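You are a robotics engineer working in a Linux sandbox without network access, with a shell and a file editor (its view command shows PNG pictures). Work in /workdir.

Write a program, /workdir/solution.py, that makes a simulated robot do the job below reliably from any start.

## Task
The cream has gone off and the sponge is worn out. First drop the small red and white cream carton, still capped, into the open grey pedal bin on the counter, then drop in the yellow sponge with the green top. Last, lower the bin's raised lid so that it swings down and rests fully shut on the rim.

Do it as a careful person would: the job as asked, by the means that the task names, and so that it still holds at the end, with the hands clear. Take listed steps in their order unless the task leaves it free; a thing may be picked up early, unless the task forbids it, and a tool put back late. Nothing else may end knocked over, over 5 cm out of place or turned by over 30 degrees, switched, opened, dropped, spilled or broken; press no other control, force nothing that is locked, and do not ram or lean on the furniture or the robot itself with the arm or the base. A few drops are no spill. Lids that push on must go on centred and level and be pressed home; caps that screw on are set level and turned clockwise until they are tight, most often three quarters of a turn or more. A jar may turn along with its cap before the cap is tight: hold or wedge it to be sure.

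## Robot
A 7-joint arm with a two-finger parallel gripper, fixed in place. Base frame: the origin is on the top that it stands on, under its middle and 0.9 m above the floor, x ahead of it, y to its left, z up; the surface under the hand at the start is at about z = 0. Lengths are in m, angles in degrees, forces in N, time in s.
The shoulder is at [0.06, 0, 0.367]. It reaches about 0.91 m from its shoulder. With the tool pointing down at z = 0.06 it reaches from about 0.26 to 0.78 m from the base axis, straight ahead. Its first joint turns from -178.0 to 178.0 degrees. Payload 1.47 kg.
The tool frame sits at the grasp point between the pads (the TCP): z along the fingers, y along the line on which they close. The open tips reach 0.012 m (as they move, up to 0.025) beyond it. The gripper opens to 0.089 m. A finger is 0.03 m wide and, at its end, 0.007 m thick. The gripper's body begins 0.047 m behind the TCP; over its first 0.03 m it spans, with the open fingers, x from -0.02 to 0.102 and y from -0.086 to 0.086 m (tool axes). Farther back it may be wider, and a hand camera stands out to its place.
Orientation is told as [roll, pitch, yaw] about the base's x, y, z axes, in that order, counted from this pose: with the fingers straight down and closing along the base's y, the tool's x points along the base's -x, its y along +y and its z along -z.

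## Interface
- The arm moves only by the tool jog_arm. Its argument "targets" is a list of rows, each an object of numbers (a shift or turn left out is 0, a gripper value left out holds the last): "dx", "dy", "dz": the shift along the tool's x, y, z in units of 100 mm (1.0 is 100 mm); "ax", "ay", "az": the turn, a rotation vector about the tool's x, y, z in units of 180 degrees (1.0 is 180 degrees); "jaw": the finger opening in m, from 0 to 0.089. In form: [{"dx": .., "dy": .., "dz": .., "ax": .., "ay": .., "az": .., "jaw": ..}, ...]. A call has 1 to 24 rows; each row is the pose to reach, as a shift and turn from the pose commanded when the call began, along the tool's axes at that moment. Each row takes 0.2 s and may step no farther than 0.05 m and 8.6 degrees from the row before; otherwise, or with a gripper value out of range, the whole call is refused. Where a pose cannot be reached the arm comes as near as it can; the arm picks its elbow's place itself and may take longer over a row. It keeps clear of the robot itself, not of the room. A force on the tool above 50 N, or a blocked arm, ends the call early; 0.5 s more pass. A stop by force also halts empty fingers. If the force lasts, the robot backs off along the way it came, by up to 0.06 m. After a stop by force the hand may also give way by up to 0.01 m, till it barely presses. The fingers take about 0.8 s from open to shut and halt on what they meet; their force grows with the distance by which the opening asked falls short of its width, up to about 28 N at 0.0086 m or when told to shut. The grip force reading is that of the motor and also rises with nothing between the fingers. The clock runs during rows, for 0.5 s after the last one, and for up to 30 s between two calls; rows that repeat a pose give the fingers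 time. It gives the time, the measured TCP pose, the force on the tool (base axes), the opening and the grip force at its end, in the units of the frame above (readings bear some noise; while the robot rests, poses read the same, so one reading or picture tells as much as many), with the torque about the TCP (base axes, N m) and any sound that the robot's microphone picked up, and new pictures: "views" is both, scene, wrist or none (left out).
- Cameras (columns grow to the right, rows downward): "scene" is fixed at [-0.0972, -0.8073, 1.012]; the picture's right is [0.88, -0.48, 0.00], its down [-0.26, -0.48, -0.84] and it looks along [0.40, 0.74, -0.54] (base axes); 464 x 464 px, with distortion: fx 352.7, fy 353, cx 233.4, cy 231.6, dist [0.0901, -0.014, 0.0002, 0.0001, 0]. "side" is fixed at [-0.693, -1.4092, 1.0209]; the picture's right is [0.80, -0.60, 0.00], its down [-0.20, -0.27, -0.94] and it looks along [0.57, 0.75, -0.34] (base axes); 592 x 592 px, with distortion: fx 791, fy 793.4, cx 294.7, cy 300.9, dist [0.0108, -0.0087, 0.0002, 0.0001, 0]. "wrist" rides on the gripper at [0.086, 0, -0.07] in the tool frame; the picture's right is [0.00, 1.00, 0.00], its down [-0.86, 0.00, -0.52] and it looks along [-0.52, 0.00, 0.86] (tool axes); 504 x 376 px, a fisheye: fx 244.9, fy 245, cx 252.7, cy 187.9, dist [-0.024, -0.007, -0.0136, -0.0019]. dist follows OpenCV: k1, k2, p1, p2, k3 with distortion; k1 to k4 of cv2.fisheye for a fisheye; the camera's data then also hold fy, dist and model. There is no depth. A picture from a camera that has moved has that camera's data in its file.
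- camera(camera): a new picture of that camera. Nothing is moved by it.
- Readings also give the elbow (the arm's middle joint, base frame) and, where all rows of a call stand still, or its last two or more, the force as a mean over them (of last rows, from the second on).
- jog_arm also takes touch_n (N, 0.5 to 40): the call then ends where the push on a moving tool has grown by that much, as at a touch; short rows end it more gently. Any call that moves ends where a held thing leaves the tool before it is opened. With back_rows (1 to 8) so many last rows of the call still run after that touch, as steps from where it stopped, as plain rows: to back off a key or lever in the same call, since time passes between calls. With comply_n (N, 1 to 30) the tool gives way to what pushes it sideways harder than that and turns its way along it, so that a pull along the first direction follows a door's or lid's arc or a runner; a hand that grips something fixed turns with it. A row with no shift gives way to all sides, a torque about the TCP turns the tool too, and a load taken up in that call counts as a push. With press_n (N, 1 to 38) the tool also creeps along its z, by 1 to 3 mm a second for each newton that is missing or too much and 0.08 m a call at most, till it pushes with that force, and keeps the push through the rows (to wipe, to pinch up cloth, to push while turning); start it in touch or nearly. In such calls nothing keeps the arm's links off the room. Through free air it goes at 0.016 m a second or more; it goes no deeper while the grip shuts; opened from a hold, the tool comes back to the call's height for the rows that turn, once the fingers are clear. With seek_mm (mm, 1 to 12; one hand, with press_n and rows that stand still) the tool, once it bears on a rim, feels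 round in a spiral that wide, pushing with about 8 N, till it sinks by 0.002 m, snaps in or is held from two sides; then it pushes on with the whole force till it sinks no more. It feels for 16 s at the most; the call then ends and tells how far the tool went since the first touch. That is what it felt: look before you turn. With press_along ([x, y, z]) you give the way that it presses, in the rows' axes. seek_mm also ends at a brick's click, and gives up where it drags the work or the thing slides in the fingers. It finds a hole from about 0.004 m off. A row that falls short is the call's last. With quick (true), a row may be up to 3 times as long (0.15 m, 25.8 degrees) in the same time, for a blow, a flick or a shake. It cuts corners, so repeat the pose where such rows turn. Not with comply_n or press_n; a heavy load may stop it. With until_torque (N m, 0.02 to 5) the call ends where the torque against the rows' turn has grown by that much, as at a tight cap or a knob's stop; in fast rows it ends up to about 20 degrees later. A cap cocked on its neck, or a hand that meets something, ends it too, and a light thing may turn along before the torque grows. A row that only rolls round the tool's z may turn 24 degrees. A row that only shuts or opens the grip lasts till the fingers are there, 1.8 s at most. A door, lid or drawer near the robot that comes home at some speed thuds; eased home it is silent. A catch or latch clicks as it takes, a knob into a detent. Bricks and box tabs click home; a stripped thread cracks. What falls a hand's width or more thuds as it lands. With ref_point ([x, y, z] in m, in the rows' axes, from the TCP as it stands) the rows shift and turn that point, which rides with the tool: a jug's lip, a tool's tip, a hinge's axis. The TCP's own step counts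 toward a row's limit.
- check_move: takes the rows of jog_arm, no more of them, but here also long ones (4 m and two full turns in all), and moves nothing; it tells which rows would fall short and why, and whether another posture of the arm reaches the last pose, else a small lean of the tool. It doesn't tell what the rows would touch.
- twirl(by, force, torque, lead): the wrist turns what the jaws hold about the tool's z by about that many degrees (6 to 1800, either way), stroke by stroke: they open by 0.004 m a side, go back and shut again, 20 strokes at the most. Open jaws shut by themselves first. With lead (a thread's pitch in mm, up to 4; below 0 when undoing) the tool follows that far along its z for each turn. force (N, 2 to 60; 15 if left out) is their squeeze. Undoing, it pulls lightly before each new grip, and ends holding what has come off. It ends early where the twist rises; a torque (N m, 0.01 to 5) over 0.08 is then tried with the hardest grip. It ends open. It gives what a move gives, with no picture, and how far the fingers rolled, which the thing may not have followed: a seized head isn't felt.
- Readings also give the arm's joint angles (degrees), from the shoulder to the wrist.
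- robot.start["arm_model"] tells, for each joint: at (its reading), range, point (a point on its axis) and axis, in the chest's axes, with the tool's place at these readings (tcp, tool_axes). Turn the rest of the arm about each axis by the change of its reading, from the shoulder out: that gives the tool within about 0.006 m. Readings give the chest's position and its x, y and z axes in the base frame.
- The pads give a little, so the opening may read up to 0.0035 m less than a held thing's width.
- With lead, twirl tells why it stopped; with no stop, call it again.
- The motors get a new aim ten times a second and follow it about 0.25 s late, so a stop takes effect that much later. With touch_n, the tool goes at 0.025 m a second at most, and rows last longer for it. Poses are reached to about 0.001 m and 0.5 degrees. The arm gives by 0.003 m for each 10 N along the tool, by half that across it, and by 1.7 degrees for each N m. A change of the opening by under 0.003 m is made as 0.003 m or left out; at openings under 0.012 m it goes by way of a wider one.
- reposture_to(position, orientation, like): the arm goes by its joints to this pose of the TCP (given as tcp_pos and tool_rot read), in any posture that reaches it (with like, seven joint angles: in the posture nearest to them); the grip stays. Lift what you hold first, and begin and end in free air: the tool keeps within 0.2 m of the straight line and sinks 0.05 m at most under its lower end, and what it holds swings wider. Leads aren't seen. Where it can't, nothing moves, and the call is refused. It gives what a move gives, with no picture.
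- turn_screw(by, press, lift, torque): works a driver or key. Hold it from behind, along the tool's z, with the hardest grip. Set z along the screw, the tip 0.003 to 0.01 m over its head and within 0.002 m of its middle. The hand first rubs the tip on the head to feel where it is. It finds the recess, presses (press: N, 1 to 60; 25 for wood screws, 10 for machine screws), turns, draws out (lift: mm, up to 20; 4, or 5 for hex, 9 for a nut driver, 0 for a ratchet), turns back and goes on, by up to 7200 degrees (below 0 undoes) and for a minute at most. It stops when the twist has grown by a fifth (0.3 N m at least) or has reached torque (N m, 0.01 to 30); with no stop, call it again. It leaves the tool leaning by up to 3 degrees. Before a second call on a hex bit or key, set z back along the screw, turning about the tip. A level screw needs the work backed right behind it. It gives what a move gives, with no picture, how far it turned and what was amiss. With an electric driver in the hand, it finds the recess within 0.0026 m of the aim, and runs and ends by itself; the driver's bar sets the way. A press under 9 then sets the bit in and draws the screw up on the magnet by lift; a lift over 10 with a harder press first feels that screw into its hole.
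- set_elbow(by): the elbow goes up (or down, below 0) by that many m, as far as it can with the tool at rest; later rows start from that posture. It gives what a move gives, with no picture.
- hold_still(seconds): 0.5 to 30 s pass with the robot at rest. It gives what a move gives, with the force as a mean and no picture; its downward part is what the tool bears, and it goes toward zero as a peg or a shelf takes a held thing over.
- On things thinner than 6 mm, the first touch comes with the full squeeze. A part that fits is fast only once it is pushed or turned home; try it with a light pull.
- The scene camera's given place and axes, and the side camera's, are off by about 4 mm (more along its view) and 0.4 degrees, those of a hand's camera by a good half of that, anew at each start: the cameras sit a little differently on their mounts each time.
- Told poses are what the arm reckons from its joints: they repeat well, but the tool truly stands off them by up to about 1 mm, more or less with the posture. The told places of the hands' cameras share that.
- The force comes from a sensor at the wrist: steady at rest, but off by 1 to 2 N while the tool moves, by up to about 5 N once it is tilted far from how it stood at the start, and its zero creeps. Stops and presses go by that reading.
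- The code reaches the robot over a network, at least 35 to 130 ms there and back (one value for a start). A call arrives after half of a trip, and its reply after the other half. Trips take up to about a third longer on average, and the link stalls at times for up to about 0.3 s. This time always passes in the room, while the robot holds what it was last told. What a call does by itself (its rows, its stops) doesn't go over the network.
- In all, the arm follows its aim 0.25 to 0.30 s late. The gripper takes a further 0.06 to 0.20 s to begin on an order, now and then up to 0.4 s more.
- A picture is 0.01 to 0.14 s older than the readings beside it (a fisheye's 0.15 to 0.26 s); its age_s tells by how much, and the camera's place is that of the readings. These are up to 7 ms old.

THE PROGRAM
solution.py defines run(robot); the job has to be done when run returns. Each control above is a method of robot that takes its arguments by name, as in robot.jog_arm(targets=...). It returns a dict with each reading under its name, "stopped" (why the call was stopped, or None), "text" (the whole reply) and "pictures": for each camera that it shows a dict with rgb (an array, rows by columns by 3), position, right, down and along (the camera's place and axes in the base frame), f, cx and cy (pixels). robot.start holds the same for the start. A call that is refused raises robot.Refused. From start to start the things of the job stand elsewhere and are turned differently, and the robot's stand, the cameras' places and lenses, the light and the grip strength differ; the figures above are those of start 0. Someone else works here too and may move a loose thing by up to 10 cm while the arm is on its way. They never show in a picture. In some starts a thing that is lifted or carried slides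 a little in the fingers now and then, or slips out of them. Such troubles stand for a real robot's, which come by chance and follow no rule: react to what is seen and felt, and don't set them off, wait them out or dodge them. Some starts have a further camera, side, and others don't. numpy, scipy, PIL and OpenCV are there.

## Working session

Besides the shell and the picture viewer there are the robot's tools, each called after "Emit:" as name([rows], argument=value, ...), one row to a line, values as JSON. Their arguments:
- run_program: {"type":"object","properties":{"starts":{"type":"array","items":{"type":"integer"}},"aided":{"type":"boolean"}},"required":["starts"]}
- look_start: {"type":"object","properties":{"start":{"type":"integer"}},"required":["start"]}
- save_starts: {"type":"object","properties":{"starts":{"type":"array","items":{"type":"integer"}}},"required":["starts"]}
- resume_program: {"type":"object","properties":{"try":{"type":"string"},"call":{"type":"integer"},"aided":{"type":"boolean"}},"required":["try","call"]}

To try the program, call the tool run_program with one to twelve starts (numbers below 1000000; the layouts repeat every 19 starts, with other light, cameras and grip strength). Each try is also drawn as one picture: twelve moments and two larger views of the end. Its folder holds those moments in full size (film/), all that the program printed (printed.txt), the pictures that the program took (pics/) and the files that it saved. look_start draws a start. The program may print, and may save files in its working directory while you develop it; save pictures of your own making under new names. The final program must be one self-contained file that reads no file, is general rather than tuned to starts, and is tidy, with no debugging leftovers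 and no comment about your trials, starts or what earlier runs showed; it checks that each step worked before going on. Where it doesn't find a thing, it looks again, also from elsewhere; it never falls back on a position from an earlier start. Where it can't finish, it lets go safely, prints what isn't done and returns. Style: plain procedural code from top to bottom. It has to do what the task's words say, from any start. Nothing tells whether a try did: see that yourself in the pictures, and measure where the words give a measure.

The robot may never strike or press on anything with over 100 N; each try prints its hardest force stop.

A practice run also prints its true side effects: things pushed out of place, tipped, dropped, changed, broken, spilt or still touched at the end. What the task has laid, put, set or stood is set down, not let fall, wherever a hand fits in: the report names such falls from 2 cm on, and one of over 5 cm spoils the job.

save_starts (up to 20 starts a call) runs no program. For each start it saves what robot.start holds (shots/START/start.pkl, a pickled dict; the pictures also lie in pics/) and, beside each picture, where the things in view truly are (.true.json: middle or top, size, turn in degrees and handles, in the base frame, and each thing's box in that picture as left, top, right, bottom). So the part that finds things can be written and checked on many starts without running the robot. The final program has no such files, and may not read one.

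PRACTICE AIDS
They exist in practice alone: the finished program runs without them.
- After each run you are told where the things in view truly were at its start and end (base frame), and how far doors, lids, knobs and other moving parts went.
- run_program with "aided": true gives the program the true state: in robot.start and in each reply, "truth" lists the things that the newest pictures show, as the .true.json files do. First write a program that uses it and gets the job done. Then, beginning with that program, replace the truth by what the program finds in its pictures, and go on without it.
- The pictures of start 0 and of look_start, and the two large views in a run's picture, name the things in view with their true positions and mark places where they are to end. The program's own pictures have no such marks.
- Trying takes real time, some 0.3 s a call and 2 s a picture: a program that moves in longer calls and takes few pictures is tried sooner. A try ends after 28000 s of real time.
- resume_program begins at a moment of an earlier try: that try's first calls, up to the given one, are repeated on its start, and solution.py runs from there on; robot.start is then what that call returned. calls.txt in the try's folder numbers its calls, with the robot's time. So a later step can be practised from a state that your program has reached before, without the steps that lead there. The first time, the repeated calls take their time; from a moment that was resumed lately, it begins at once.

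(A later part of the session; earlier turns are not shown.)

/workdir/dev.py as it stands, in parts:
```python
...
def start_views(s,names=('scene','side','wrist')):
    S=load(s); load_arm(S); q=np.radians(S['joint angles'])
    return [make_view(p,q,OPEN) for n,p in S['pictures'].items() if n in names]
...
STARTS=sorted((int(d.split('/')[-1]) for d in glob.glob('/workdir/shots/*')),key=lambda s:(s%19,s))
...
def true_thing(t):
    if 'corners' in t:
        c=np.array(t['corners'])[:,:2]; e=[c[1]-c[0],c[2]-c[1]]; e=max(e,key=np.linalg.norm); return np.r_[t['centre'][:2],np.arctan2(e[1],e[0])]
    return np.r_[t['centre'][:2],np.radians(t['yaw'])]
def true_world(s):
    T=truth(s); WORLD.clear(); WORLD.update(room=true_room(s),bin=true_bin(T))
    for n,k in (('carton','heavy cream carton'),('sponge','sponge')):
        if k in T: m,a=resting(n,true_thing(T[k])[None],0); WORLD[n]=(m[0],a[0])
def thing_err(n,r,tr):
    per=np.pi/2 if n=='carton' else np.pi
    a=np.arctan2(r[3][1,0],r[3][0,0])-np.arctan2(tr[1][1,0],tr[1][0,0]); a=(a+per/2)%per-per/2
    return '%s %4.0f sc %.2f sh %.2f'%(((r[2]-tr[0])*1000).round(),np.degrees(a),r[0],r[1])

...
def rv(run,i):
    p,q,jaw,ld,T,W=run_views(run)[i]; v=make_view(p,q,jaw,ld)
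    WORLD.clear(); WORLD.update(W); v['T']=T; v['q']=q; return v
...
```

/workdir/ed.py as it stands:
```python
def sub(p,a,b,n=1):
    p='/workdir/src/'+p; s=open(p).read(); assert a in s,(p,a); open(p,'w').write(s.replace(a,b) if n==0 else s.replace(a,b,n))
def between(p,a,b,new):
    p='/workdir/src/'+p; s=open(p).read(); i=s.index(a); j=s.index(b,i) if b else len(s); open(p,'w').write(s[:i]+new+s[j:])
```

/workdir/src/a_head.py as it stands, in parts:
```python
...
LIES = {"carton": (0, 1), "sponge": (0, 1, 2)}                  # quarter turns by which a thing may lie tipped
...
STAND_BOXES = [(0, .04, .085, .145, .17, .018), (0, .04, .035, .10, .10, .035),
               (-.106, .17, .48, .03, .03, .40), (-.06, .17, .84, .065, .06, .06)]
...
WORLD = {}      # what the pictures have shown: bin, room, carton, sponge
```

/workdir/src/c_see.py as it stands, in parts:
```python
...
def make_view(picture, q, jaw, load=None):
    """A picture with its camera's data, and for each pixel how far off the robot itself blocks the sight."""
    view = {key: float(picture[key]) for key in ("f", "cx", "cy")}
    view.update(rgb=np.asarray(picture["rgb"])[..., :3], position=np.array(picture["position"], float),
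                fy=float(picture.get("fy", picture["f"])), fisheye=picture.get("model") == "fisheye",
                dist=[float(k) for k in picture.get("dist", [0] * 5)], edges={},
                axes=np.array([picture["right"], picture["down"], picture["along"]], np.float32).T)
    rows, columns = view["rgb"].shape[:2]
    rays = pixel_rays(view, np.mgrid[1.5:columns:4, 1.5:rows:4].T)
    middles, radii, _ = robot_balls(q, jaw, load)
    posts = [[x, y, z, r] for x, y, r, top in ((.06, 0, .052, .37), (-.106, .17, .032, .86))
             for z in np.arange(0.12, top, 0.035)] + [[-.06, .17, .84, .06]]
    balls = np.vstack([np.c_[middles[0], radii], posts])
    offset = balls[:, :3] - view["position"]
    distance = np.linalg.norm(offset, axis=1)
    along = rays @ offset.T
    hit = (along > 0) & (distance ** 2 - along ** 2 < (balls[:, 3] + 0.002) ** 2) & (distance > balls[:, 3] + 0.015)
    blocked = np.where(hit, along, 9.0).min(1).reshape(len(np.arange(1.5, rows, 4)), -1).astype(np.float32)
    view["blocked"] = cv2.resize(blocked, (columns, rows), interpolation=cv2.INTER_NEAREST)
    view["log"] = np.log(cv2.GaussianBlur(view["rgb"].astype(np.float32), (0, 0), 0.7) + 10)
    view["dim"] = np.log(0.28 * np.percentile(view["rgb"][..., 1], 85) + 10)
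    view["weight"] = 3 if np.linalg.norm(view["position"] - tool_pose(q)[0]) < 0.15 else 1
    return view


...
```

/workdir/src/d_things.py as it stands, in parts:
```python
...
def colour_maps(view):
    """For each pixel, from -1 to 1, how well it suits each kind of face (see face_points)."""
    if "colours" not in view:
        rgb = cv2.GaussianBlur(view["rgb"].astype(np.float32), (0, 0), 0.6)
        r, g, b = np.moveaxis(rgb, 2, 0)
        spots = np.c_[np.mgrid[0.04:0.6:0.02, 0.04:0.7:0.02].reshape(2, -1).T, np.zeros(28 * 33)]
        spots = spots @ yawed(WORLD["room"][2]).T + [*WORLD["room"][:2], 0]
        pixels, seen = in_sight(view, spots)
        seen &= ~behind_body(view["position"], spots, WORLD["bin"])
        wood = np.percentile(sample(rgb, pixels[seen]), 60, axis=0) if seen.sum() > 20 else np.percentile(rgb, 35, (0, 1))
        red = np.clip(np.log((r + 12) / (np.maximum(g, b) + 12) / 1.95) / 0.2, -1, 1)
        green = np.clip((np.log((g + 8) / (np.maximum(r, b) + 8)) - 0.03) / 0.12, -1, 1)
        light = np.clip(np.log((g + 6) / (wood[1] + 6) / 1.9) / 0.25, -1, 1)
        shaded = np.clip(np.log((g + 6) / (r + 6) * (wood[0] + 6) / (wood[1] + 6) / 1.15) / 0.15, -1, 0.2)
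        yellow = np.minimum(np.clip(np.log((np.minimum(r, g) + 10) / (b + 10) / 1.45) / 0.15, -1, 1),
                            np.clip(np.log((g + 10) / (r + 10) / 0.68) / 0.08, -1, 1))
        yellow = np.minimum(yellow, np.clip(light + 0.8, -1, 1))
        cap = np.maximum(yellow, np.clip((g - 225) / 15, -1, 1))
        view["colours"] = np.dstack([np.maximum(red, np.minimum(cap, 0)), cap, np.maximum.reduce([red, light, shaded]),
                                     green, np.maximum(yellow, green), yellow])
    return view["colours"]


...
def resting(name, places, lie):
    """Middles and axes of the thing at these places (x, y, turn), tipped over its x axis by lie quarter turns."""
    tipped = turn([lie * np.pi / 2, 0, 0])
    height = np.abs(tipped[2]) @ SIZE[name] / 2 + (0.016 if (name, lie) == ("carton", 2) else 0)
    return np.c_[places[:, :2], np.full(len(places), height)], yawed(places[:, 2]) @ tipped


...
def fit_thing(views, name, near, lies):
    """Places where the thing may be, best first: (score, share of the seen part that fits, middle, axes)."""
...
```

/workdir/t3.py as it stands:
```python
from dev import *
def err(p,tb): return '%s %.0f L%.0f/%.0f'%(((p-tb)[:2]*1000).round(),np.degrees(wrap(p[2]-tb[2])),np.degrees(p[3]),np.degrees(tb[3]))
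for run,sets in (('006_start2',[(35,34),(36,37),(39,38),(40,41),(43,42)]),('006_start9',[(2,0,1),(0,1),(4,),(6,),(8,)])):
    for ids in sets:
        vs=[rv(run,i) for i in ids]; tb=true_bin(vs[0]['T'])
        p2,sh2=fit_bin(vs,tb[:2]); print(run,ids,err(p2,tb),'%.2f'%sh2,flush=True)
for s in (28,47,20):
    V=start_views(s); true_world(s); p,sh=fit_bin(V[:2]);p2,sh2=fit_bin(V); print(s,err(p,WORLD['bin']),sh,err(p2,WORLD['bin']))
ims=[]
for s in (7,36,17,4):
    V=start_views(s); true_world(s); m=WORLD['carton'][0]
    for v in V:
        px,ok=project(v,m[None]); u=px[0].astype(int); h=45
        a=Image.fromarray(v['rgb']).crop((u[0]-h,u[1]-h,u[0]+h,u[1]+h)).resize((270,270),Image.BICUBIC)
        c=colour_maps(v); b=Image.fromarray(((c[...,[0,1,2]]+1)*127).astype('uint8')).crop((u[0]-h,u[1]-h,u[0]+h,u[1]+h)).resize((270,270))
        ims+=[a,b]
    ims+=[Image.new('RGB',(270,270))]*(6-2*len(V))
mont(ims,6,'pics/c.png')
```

View /workdir/pics/c.png

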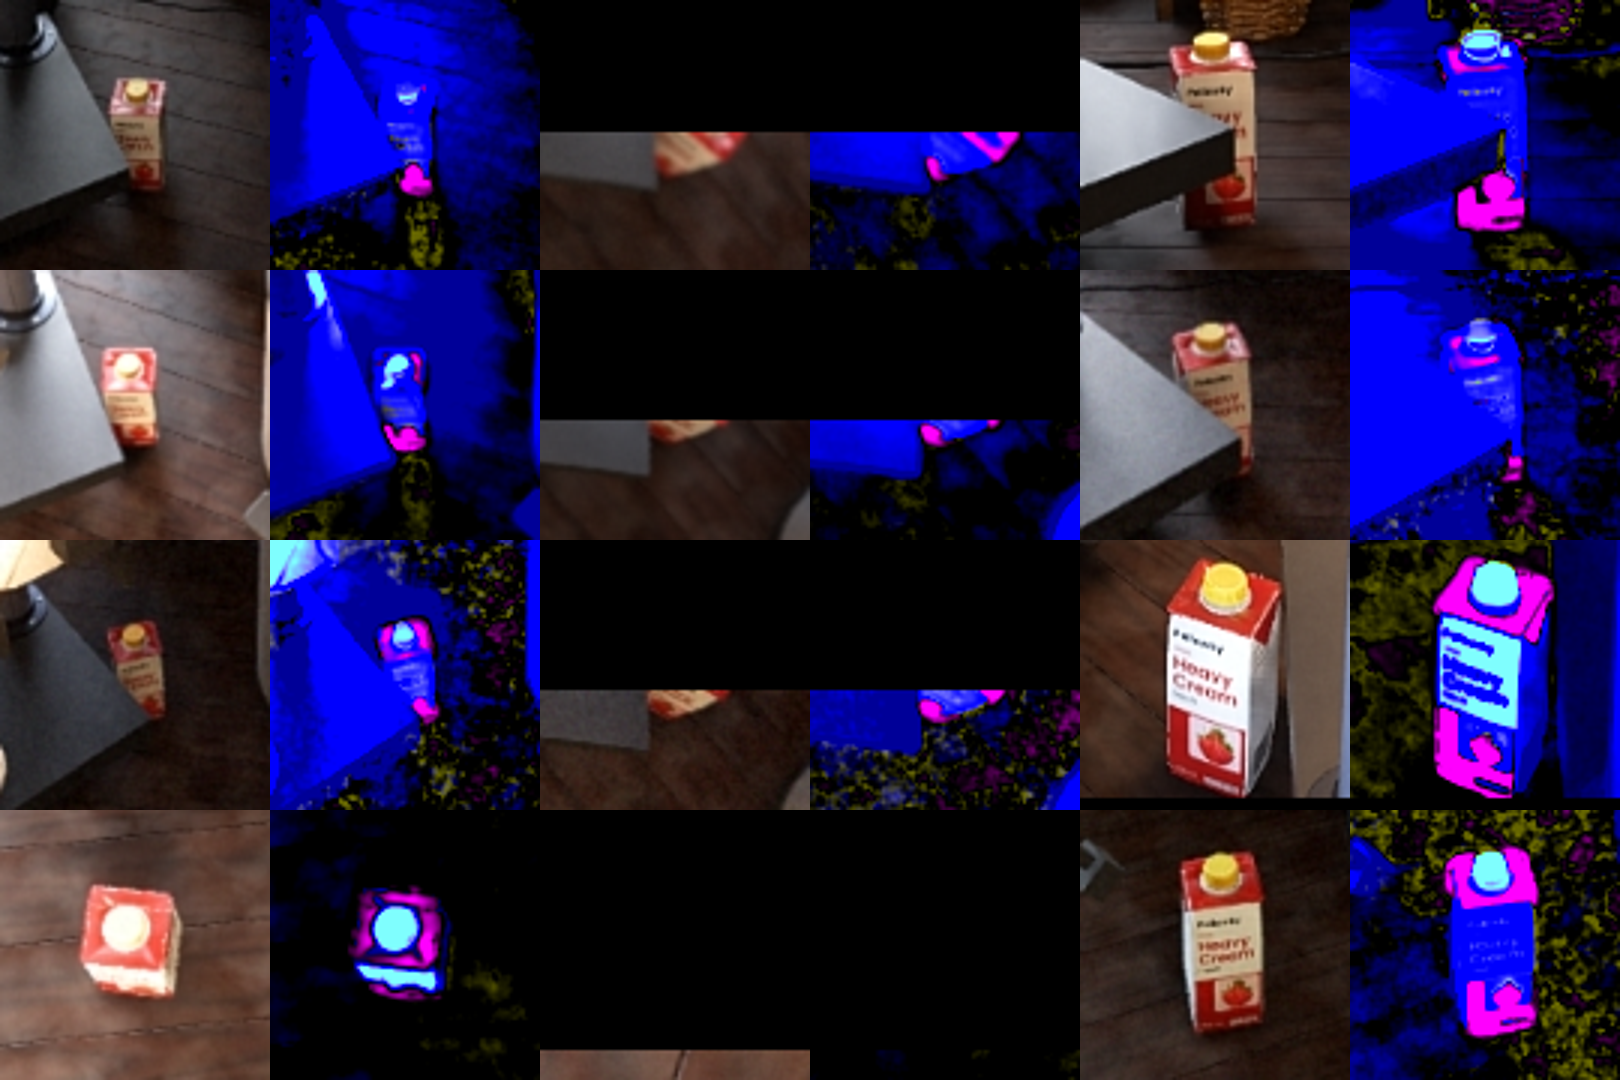

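```bash
cd /workdir; python3 - <<'E'
from ed import *
p='c_see.py'
sub(p,'''    blocked = np.where(hit, along, 9.0).min(1).reshape(len(np.arange(1.5, rows, 4)), -1).astype(np.float32)
''','''    blocked = np.where(hit, along, 9.0).min(1)
    for box in np.array(STAND_BOXES[:2]):
        ends = [(box[:3] + side * box[3:] - view["position"]) / (rays + 1e-9) for side in (-1, 1)]
        enter, leave = np.minimum(*ends).max(1), np.maximum(*ends).min(1)
        blocked = np.where((0 < enter) & (enter < leave), np.minimum(blocked, enter), blocked)
    blocked = blocked.reshape(len(np.arange(1.5, rows, 4)), -1).astype(np.float32)
''')
p='d_things.py'
sub(p,'''        green = np''','''        pink = np.log((r + 6) / (g + 6)) - np.maximum(np.log((g + 6) / (b + 6)), 0)
        pink -= max(np.log((wood[0] + 6) * (wood[2] + 6) / (wood[1] + 6) ** 2), 0.1)
        pink = np.minimum((pink - 0.13) / 0.08, np.log((r + 6) / (wood[0] + 6) / 1.45) / 0.2)
        red = np.maximum(red, np.clip(pink, -1, 1))
        green = np''')
E
cat > t4.py <<'E'
from dev import *
k=int(sys.argv[1])
if k==0:
  for run,ids in (('006_start2',(4,6,7,9,10,12,14,17,19,20)),('006_start16',(4,12)),('005_start13',(4,))):
    for i in ids:
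        v=rv(run,i); t=v['T']['heavy cream carton']; r=fit_thing([v],'carton',np.array(t['centre']),(0,)); r1=fit_thing([v],'carton',np.array(t['centre']),(1,))
        m,a=resting('carton',true_thing(t)[None],0); print(i,thing_err('carton',r[0],(m[0],a[0])),np.round(r1[0][:2],2))
for s in STARTS[k::2]:
    V=start_views(s); true_world(s); W=dict(WORLD); o=[]
    V=[v for v in V if v['rgb'].shape[0]!=592]
    for n in ['carton']:
        r=fit_thing(V,n,None,[0])
        if n in W and r: o.append(n+thing_err(n,r[0],W[n]))
        f=[x for x in r if np.linalg.norm(x[2]-W[n][0])>.08]
        if f: o.append('false %.2f %.2f'%f[0][:2])
        r=fit_thing(V,n,None,LIES[n][1:]); 
        if r: o.append('lie %.2f %.2f'%r[0][:2])
        f=[x for x in r if np.linalg.norm(x[2]-W[n][0])>.12]
        if f: o.append('false %.2f %.2f'%f[0][:2])
    print(s,len(V),' | '.join(o),flush=True)
E
export OMP_NUM_THREADS=1 OPENBLAS_NUM_THREADS=1; (timeout 500 python3 t4.py 0 > o0.txt 2>&1 & timeout 500 python3 t4.py 1 > o1.txt 2>&1; wait); cat o0.txt o1.txt; sed -i '/^for run,sets/,/^ims=/{/^ims=/!d}' t3.py; timeout 100 python3 t3.py
```

```text
4 [4. 2. 0.]    3 sc 4.77 sh 0.90 [2.07 0.76]
6 [ 1. -2.  0.]    6 sc 4.91 sh 0.58 [1.67 0.45]
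7 [4. 2. 0.]    1 sc 4.43 sh 0.84 [2.06 0.76]
9 [3. 1. 0.]  -14 sc 5.36 sh 0.61 [1.75 0.48]
10 [2. 0. 0.]   -0 sc 4.20 sh 0.80 [1.17 0.42]
12 [2. 0. 0.]   -2 sc 3.84 sh 0.73 [1.12 0.42]
14 [4. 1. 0.]    2 sc 5.12 sh 0.96 [1.56 0.57]
17 [2. 2. 0.]   -0 sc 4.18 sh 0.82 [2.61 0.99]
19 [-2. -1.  0.]   -0 sc 6.46 sh 0.77 [3.66 0.97]
20 [ 1. -2.  0.]    0 sc 5.30 sh 1.00 [1.68 0.61]
4 [ 5. -3.  0.]   -2 sc 5.07 sh 0.98 [2.49 0.94]
12 [ 5. -4.  0.]    1 sc 5.09 sh 0.98 [2.52 0.94]
4 [1. 0. 0.]   -1 sc 5.24 sh 0.99 [1.89 0.7 ]
0 2 carton[-1.  2.  0.]   -1 sc 1.93 sh 0.71 | lie 0.94 0.53
1 2 carton[-10.  -5.   0.]   -3 sc 2.58 sh 0.83 | lie 1.41 0.74
2 2 carton[-4. -1.  0.]    4 sc 2.52 sh 0.81 | false -1.12 -0.38 | lie 0.90 0.45
3 2 carton[-2. -3.  0.]   -2 sc 2.58 sh 0.84 | lie 1.18 0.61
4 2 carton[-4.  3.  0.]    0 sc 1.55 sh 0.83 | lie 0.24 0.19
42 2 carton[ 5. -5.  0.]    2 sc 1.09 sh 0.83 | lie 0.32 0.37
24 2 carton[ 0. -4.  0.]   -1 sc 1.27 sh 0.91 | lie 0.50 0.58
25 2 carton[-0. -6.  0.]    1 sc 2.37 sh 0.93 | false -0.85 -0.34 | lie 1.02 0.65
26 2 carton[-7. -4.  0.]   11 sc 1.54 sh 0.83 | false -0.14 -0.13 | lie 1.00 0.75
27 2 carton[-2.  3.  0.]    2 sc 1.64 sh 0.59 | lie 0.76 0.41
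28 2 carton[0. 1. 0.]    1 sc 2.30 sh 0.80 | false -0.28 -0.18 | lie 0.74 0.40
10 2 carton[4. 0. 0.]    2 sc 1.94 sh 0.73 | false -0.09 -0.04 | lie 0.95 0.55
11 2 carton[-4.  3.  0.]    1 sc 2.01 sh 0.91 | false -0.64 -0.60 | lie 0.92 0.61
12 2 carton[ 1. -3.  0.]    0 sc 2.83 sh 0.92 | lie 0.92 0.45
13 2 carton[-5.  3.  0.]    3 sc 2.76 sh 0.84 | lie 0.80 0.38
14 2 carton[-2. -4.  0.]   11 sc 1.65 sh 0.76 | lie 1.13 0.78
15 2 carton[-3. -8.  0.]    0 sc 2.50 sh 0.85 | false -0.31 -0.15 | lie 0.62 0.32
16 2 carton[-4. -7.  0.]   -0 sc 2.70 sh 0.95 | false -0.15 -0.09 | lie 1.05 0.56
17 2 carton[-7.  5.  0.]   -0 sc 1.28 sh 0.90 | false -0.49 -0.48 | lie 0.81 0.87
18 2 carton[-3.  2.  0.]   -7 sc 2.14 sh 0.79 | lie 0.89 0.48
19 2 carton[1. 2. 0.]   -1 sc 1.97 sh 0.70 | false -0.99 -0.37 | lie 0.66 0.36
20 2 carton[-2. -1.  0.]   -2 sc 2.05 sh 0.68 | false -0.45 -0.15 | lie 1.30 0.69
21 2 carton[-2.  3.  0.]    0 sc 2.06 sh 0.77 | lie 0.77 0.45
22 2 carton[-2. -6.  0.]    2 sc 2.13 sh 0.70 | false 0.08 0.03 | lie 1.44 0.77 | false 1.44 0.77
23 2 carton[-3.  4.  0.]    1 sc 1.34 sh 0.94 | lie 0.18 0.19
5 2 carton[-7. -7.  0.]   -4 sc 1.61 sh 0.89 | lie 0.62 0.51
6 2 carton[-4. -3.  0.]   -3 sc 2.23 sh 0.93 | false -0.36 -0.16 | lie 0.85 0.56
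7 2 carton[-10.   4.   0.]    2 sc 1.12 sh 0.60 | false -0.23 -0.21 | lie 1.03 0.81
8 2 carton[1. 3. 0.]   -1 sc 2.21 sh 0.71 | lie 0.84 0.41
9 2 carton[-1. -4.  0.]   -2 sc 2.61 sh 0.90 | lie 0.86 0.43
47 2 carton[2. 0. 0.]   -4 sc 2.39 sh 0.79 | false -0.15 -0.11 | lie 0.77 0.38 | false 0.08 0.09
29 2 carton[3. 1. 0.]    2 sc 2.14 sh 0.80 | lie 0.78 0.45
30 2 carton[7. 8. 0.]   12 sc 1.81 sh 0.75 | false -1.57 -0.59 | lie 0.53 0.32
31 2 carton[ 1. -4.  0.]   -1 sc 2.72 sh 0.95 | false -0.89 -0.31 | lie 0.98 0.51
32 2 carton[-3.  1.  0.]    1 sc 2.88 sh 0.89 | lie 0.84 0.40
33 2 carton[-2.  1.  0.]    3 sc 2.22 sh 0.81 | false -0.61 -0.25 | lie 1.00 0.54
34 2 carton[0. 0. 0.]   -0 sc 2.23 sh 0.77 | false -0.71 -0.26 | lie 1.08 0.57
35 2 carton[ 0. -0.  0.]   -0 sc 2.67 sh 0.92 | lie 0.96 0.50
36 2 carton[-13.  -2.   0.]   -2 sc 0.95 sh 0.68 | lie 0.71 0.64
37 2 carton[ 2. -1.  0.]    6 sc 1.91 sh 0.63 | false -0.25 -0.10 | lie 0.61 0.30
```

View /workdir/pics/c.png

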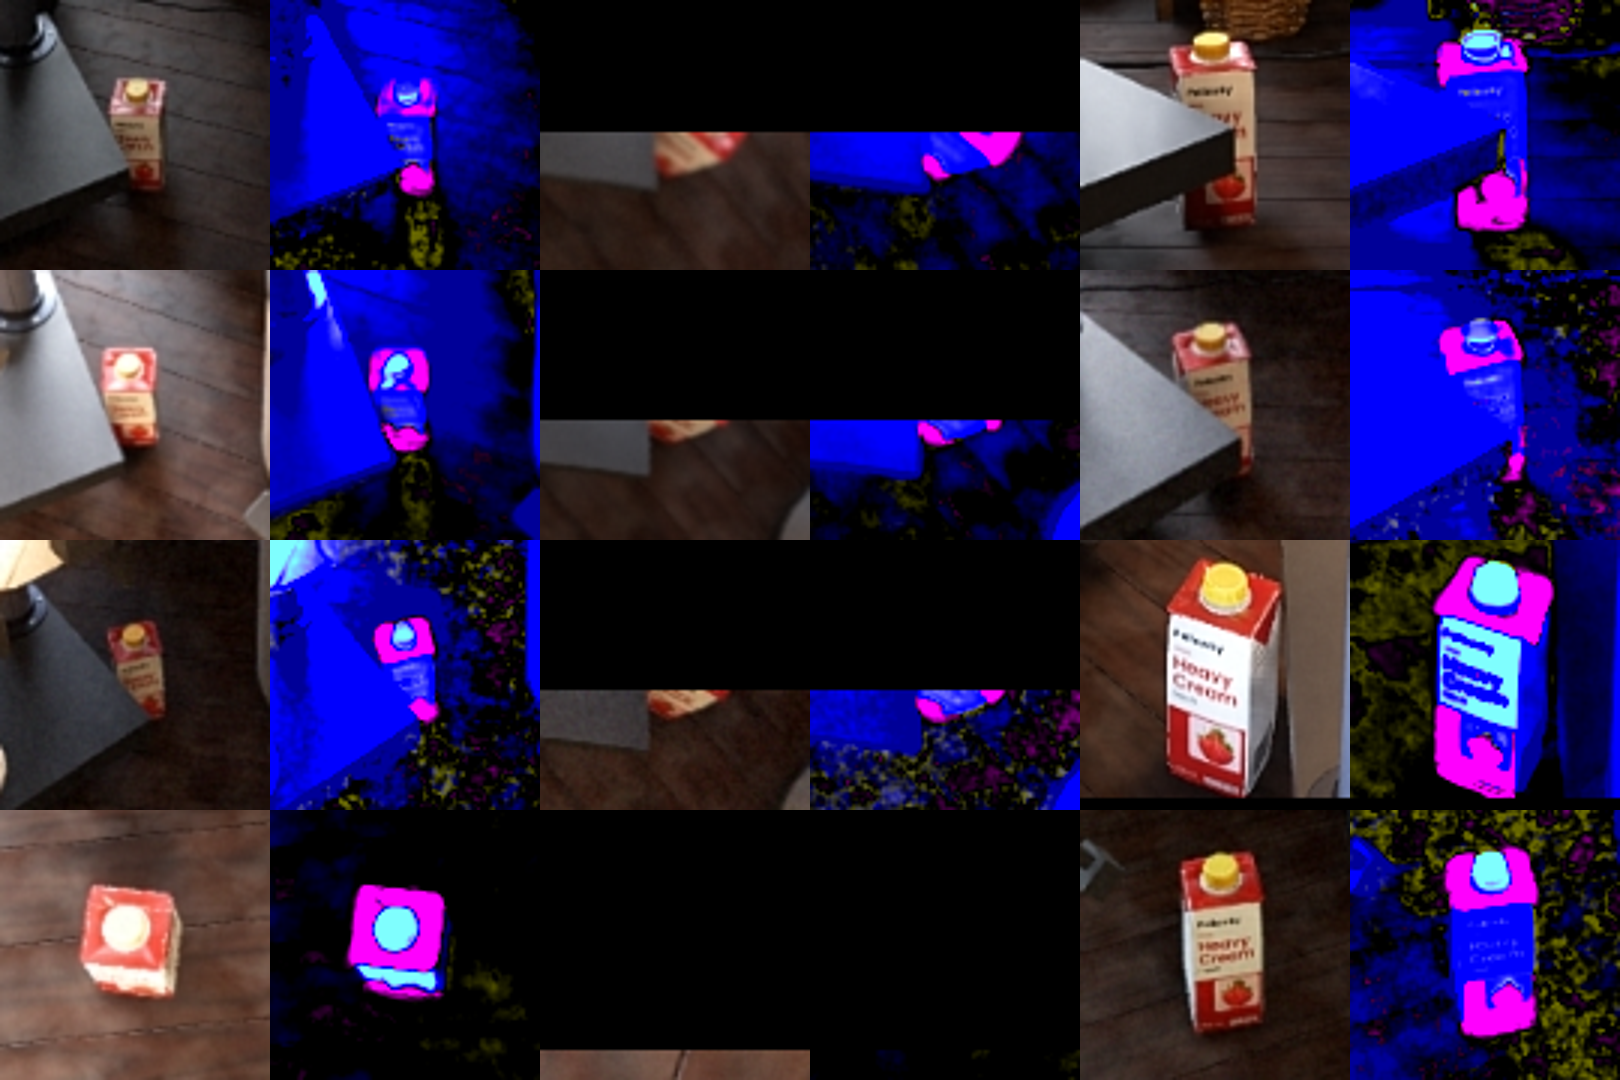

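```bash
cd /workdir; ls; wc -l src/*.py; cat build.sh; cat src/a_head.py src/b_kin.py
```

```text
arm.py
build.sh
carve.py
crop.py
dev.py
ed.py
kin.py
o0.txt
o1.txt
ortho.py
ov.py
pics
poses.pkl
replay.py
runs
shots
solution.py
src
src_v1
start0
t.py
t2.py
t3.py
t4.py
tab.py
tab2.py
   67 src/a_head.py
  180 src/b_kin.py
  259 src/c_see.py
  111 src/d_things.py
  322 src/e_plan.py
   81 src/f_move.py
  265 src/g_job.py
   54 src/z_debug.py
 1339 total
cat src/a_head.py src/[b-y]_*.py src/z_debug.py > solution.py; python3 -c "import solution"
"""Drop the cream carton, then the sponge, into the pedal bin and shut its lid.

The bin, its lid, the counter's corner and the two things are found by fitting their shapes to the pictures.
Every move is checked beforehand against a model of the arm and of what stands round it.
Lengths are in m, angles in radians, places in the base frame unless a comment says otherwise.
"""
import cv2
import numpy as np
from scipy.sparse.csgraph import dijkstra
from scipy.spatial.transform import Rotation

UP = np.array([0.0, 0.0, 1.0])
TOOL_DOWN = np.diag([-1.0, 1.0, -1.0])
OPEN = 0.089
RANDOM = np.random.default_rng(0)
# Joint angles (degrees) between which the arm is neither stretched out nor folded onto its own hand.
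EASY_RANGE = np.array([[-180, -180, -180, 33, -180, -75, -180], [180, 180, 180, 180, 180, 150, 180]])[..., None]
SWEEP = np.array([0.6, 0.6, 0.4, 0.45, 0.2, 0.25, 0.08])        # about how far each joint swings the arm, per radian

TIP_REACH = 0.024                     # from the TCP to the shut fingers' tips
HOVER = 0.10                          # how far short of a grasp the hand stops to look
LIFT = 0.07

BIN_RADIUS, BODY_RADIUS, LID_RADIUS = 0.125, 0.122, 0.127
BIN_HEIGHT, RIM_HEIGHT, BAND_HEIGHT, FOOT_HEIGHT, HINGE_HEIGHT = 0.345, 0.343, 0.332, 0.016, 0.349
TAB_END = 0.271                       # from the hinge to the end of the lid's tab
LID_OPEN = np.radians(94)
LID_ANGLES = np.radians([94, 0, 85, 76])        # where the lid can come to rest
BIN_SEEN = 0.38                       # the share of its outline that has to show

SIZE = {"carton": np.array([0.057, 0.057, 0.117]), "sponge": np.array([0.089, 0.060, 0.032])}
LIES = {"carton": (0, 1), "sponge": (0, 1, 2)}                  # quarter turns by which a thing may lie tipped
GRIP = {"carton": (0.0, 0.045), "sponge": (0.025, 0.0262)}      # opening asked, and the least that reads with it held

# The arm as balls: link (7 is the tool), middle in the link's frame, radius.
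ARM_BALLS = np.array([
    [0, 0, 0, 0, .052], [0, 0, .07, 0, .055],
    [1, 0, .075, .055, .055], [1, 0, .07, .11, .055], [1, 0, .01, .11, .055], [1, 0, 0, .18, .048],
    [2, 0, 0, -.06, .048], [2, .0525, .025, 0, .05], [2, .0525, -.02, 0, .05],
    [3, 0, -.06, 0, .05], [3, -.04, -.065, .045, .048], [3, -.0775, -.055, .085, .052],
    [3, -.0775, 0, .085, .052], [3, -.0775, 0, .14, .048],
    [4, 0, 0, -.16, .048], [4, 0, -.025, -.12, .04], [4, 0, -.055, -.08, .036], [4, 0, -.06, -.04, .036],
    [4, 0, -.05, 0, .042], [4, 0, .015, 0, .045],
    [5, -.04, 0, 0, .048], [5, -.076, 0, -.005, .048], [5, -.076, 0, .045, .043], [5, -.076, 0, .09, .043],
    [7, 0, -.016, -.12, .038], [7, 0, .016, -.12, .038], [7, 0, -.028, -.075, .031], [7, 0, .028, -.075, .031],
    [7, -.044, 0, -.10, .031], [7, .088, 0, -.082, .025], [7, .058, 0, -.108, .018]])

# The robot's plate, its pedestal, its camera mast and the mast's head: middle and half sizes.
STAND_BOXES = [(0, .04, .085, .145, .17, .018), (0, .04, .035, .10, .10, .035),
               (-.106, .17, .48, .03, .03, .40), (-.06, .17, .84, .065, .06, .06)]

# The kitchen's furniture, from the counter's front corner at the side wall (x inward, y along the counter):
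# x, y, half sizes in x and y, height, skew.
COUNTER_DEPTH = 0.88
KITCHEN_BOXES = [(.76, .50, .07, .185, .462, .19),       # spice rack
                 (.645, .56, .06, .06, .085, 0),         # basket
                 (.755, .142, .12, .09, .027, 0),        # scale
                 (.55, .02, .05, .025, .18, 0),          # socket and plug
                 (.62, 1.24, .28, .50, .20, 0),          # slow cooker
                 (.60, 1.50, .30, .50, .32, 0),          # crockery
                 (.83, 1.30, .07, .60, .44, 0)]          # window sill

ARM = {}        # the arm's geometry, from robot.start
NOW = {}        # the newest readings
WORLD = {}      # what the pictures have shown: bin, room, carton, sponge


# ---------------------------------------------------------------- geometry of the arm

def turn(vector):
    return Rotation.from_rotvec(vector).as_matrix()


def unit(v):
    return v / (np.linalg.norm(v, axis=-1, keepdims=True) + 1e-12)


def level(angle):
    """Level unit vectors at these bearings."""
    return np.stack([np.cos(angle), np.sin(angle), np.zeros_like(angle)], -1)


def yawed(angle):
    return turn(np.asarray(angle)[..., None] * UP)


def load_arm(start):
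    """Turn the given arm model back to where all joints read zero."""
    model, chest = start["arm_model"], np.array(start["chest position"])
    points = np.vstack([model["point"], model["tcp"]]) + chest
    axes, tool = unit(np.array(model["axis"])), np.array(model["tool_axes"]).T
    for j in range(7):
        back = turn(-np.radians(model["at"][j]) * axes[j])
        points[j + 1:] = (points[j + 1:] - points[j]) @ back.T + points[j]
        axes[j + 1:] = axes[j + 1:] @ back.T
        tool = back @ tool
    skew = np.cross(np.eye(3), axes[:, None])
    ARM.update(points=points, axes=axes, skew=skew, skew2=skew @ skew, tool=Rotation.from_matrix(tool).as_matrix(),
               limits=np.radians(np.clip(np.array(model["range"]) + [4, -4], *EASY_RANGE)))


def link_frames(q):
    """Axes and origins of the seven links and the tool, for each row of joint angles."""
    q = np.atleast_2d(q)
    axes, origins = np.empty((len(q), 8, 3, 3)), np.empty((len(q), 8, 3))
    rot, origins[:, 0] = np.eye(3), ARM["points"][0]
    for j in range(7):
        angle = q[:, j, None, None]
        rot = rot @ (np.eye(3) + np.sin(angle) * ARM["skew"][j] + (1 - np.cos(angle)) * ARM["skew2"][j])
        axes[:, j] = rot
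        origins[:, j + 1] = origins[:, j] + rot @ (ARM["points"][j + 1] - ARM["points"][j])
    axes[:, 7] = rot @ ARM["tool"]
    return axes, origins


def tool_pose(q):
    axes, origins = link_frames(q)
    return origins[0, 7], axes[0, 7]


def solve(pos, rot, q, rounds=30):
    """Joint angles near the rows of q that reach the tool poses, and which of them do."""
    q = np.array(np.atleast_2d(q))
    for _ in range(rounds):
        axes, origins = link_frames(q)
        twist = Rotation.from_matrix(rot @ axes[:, 7].transpose(0, 2, 1)).as_rotvec()
        error = np.hstack([pos - origins[:, 7], 0.3 * twist])
        if np.abs(error).max() < 1e-4:
            break
        spin = np.einsum("njab,jb->nja", axes[:, :7], ARM["axes"])
        jac = np.concatenate([np.cross(spin, origins[:, 7:] - origins[:, :7]), 0.3 * spin], 2)
        step = (jac @ np.linalg.solve(jac.transpose(0, 2, 1) @ jac + 2e-4 * np.eye(6), error[..., None]))[..., 0]
        q += step * np.minimum(1, 0.5 / (np.abs(step).max(1, keepdims=True) + 1e-9))
        q = np.clip(q, ARM["limits"][:, 0], ARM["limits"][:, 1])
    return q, np.linalg.norm(error, axis=1) < 1e-3


def robot_balls(q, jaw, load=None):
    """Middles, radii and links of the balls that make up the arm (links 0-7), its fingers (8) and its load (9)."""
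    fingers = [[8, x, side * (jaw / 2 + y), z - (OPEN - jaw) * k, r] for side in (-1, 1) for x, y, z, r, k in
               ((0, .022, -.058, .021, -.05), (0, .012, -.032, .016, -.13), (-.008, .005, -.012, .008, -.13),
                (.008, .005, -.012, .008, -.13), (-.009, .004, .006, .006, -.13), (.009, .004, .006, .006, -.13))]
    balls = np.vstack([ARM_BALLS, fingers] + ([] if load is None else [np.c_[np.full(len(load), 9), load]]))
    link = balls[:, 0].astype(int)
    axes, origins = link_frames(q)
    middles = np.empty((len(axes), len(balls), 3), np.float32)
    for frame in range(8):
        part = np.minimum(link, 7) == frame
        middles[:, part] = origins[:, None, frame] + balls[part, 1:4] @ axes[:, frame].transpose(0, 2, 1)
    return middles, np.float32(balls[:, 4]), link


def load_balls(name, middle, axes):
    """Balls (x, y, z, radius) round a thing whose middle and axes are given in the tool frame."""
    if name == "carton":
        local = np.array([[0, 0, z, .040] for z in (-.038, 0, .040)])
    else:
        local = np.array([[x, y, 0, .023] for x in (-.028, 0, .028) for y in (-.014, .014)])
    return np.c_[middle + local[:, :3] @ axes.T, local[:, 3]]


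# ---------------------------------------------------------------- what is in the way

def lid_frame(bin_pose):
    """The hinge's middle, and the lid's axes: toward the tab, along the hinge, out of its top."""
    x, y, bearing, angle = np.moveaxis(np.asarray(bin_pose, float), -1, 0)
    back = level(bearing)
    hinge = np.stack([x, y, np.full_like(x, HINGE_HEIGHT)], -1) + BIN_RADIUS * back
    cos, sin = np.cos(angle)[..., None], np.sin(angle)[..., None]
    along, top = sin * UP - cos * back, cos * UP + sin * back
    return hinge, np.stack([along, np.cross(top, along), top], -1)


def coordinates(points, origin, axes):
    """The points' x, y and z in another frame, each as an array."""
    local = np.float32(axes).T @ (points.reshape(-1, 3) - np.float32(origin)).T
    return local.reshape(3, *points.shape[:-1])


def outside(*beyond):
    """Distance from a box or a section, given how far past each pair of its sides a point lies."""
    return np.sqrt(sum(np.maximum(b, 0) ** 2 for b in beyond)) + np.minimum(np.maximum.reduce(beyond), 0)


def box_distance(points, middle, half, axes=np.eye(3)):
    return outside(*(np.abs(c) - float(h) for c, h in zip(coordinates(points, middle, axes), half)))


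def lid_distance(points, bin_pose):
    along, across, above = coordinates(points, *lid_frame(bin_pose))
    radial = np.hypot(along - BIN_RADIUS, across)
    dome = 0.012 + 0.020 * np.clip(1 - (radial / BIN_RADIUS) ** 2, 0, 1)
    disc = outside(radial - BIN_RADIUS - 0.003, np.maximum(above - dome, -0.004 - above))
    return np.minimum(disc, outside(np.abs(along - TAB_END + 0.015) - 0.015, np.abs(across) - 0.04,
                                    np.abs(above - 0.002) - 0.004))


def in_room(points):
    """How far the points lie inward from the counter's front edge and out from the side wall, and how high."""
    x, y, bearing = WORLD["room"]
    return coordinates(points, [x, y, 0], yawed(bearing))


def room_distance(points, ignore):
    """Distance of the points from all that stands on the counter, and from the walls."""
    found = [np.ones(points.shape[:-1], np.float32)]
    if "room" in WORLD:
        inward, along, height = in_room(points)
        found += [along, COUNTER_DEPTH - inward]
        found += [outside(np.abs(inward + skew * (along - y) - x) - half_x, np.abs(along - y) - half_y, height - top)
                  for x, y, half_x, half_y, top, skew in KITCHEN_BOXES]
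    if "bin" in WORLD:
        x, y, bearing, _ = WORLD["bin"]
        back, side, height = coordinates(points, [x, y, 0], yawed(bearing))
        radial = np.hypot(back, side)
        found.append(outside(np.abs(radial - BIN_RADIUS + 0.004) - 0.005, height - BIN_HEIGHT))
        found.append(outside(np.abs(back + 0.145) - 0.03, np.abs(side) - 0.045, height - 0.035))      # the pedal
        if not WORLD.get("lid seen", True):
            found.append(outside(radial - 0.19, np.abs(height - 0.485) - 0.14))
        elif "lid" not in ignore:
            found.append(lid_distance(points, WORLD["bin"]))
    for name in SIZE:
        if name in WORLD and name not in ignore:
            middle, axes = WORLD[name]
            found.append(box_distance(points, middle, SIZE[name] / 2 + [0, 0, 0.016 * (name == "carton")], axes))
    return np.minimum.reduce(found)


def clearance(q, jaw, load=None, ignore=()):
    """For each posture, the room to spare once each part has its safety margin; below zero is unsafe."""
    middles, radii, link = robot_balls(q, jaw, load)
    x, y, z = coordinates(middles, np.zeros(3), np.eye(3))
    parts = [link < 5, link < 8]
    spare = room_distance(middles, ignore) - radii - np.select(parts, [0.022, 0.012], 0.004)
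    counter = z - radii - np.where(link < 8, 0.012, -1 if "counter" in ignore else 0.004)
    column = outside(np.hypot(x - 0.06, y) - 0.05, z - 0.33) + (link < 3)
    stand = [outside(np.abs(x - a) - da, np.abs(y - b) - db, np.abs(z - c) - dc) for a, b, c, da, db, dc in STAND_BOXES]
    stand = np.minimum.reduce(stand + [column]) - radii - np.select(parts, [0.035, 0.02], 0.008) + (link < 2)
    first, second = np.nonzero(((link[:, None] < 2) & (link > 3)) | ((link[:, None] < 4) & (link > 4))
                               | ((link[:, None] == 4) & (link > 6)))
    keep = radii[second] > 0.01
    first, second = first[keep], second[keep]
    own = np.sqrt(sum((c[:, first] - c[:, second]) ** 2 for c in (x, y, z))) - radii[first] - radii[second]
    own = np.where(link[first] == 4, 3 * (own - 0.008), own - 0.02)
    return np.minimum(np.minimum.reduce([spare, counter, stand]).min(1), own.min(1))
```

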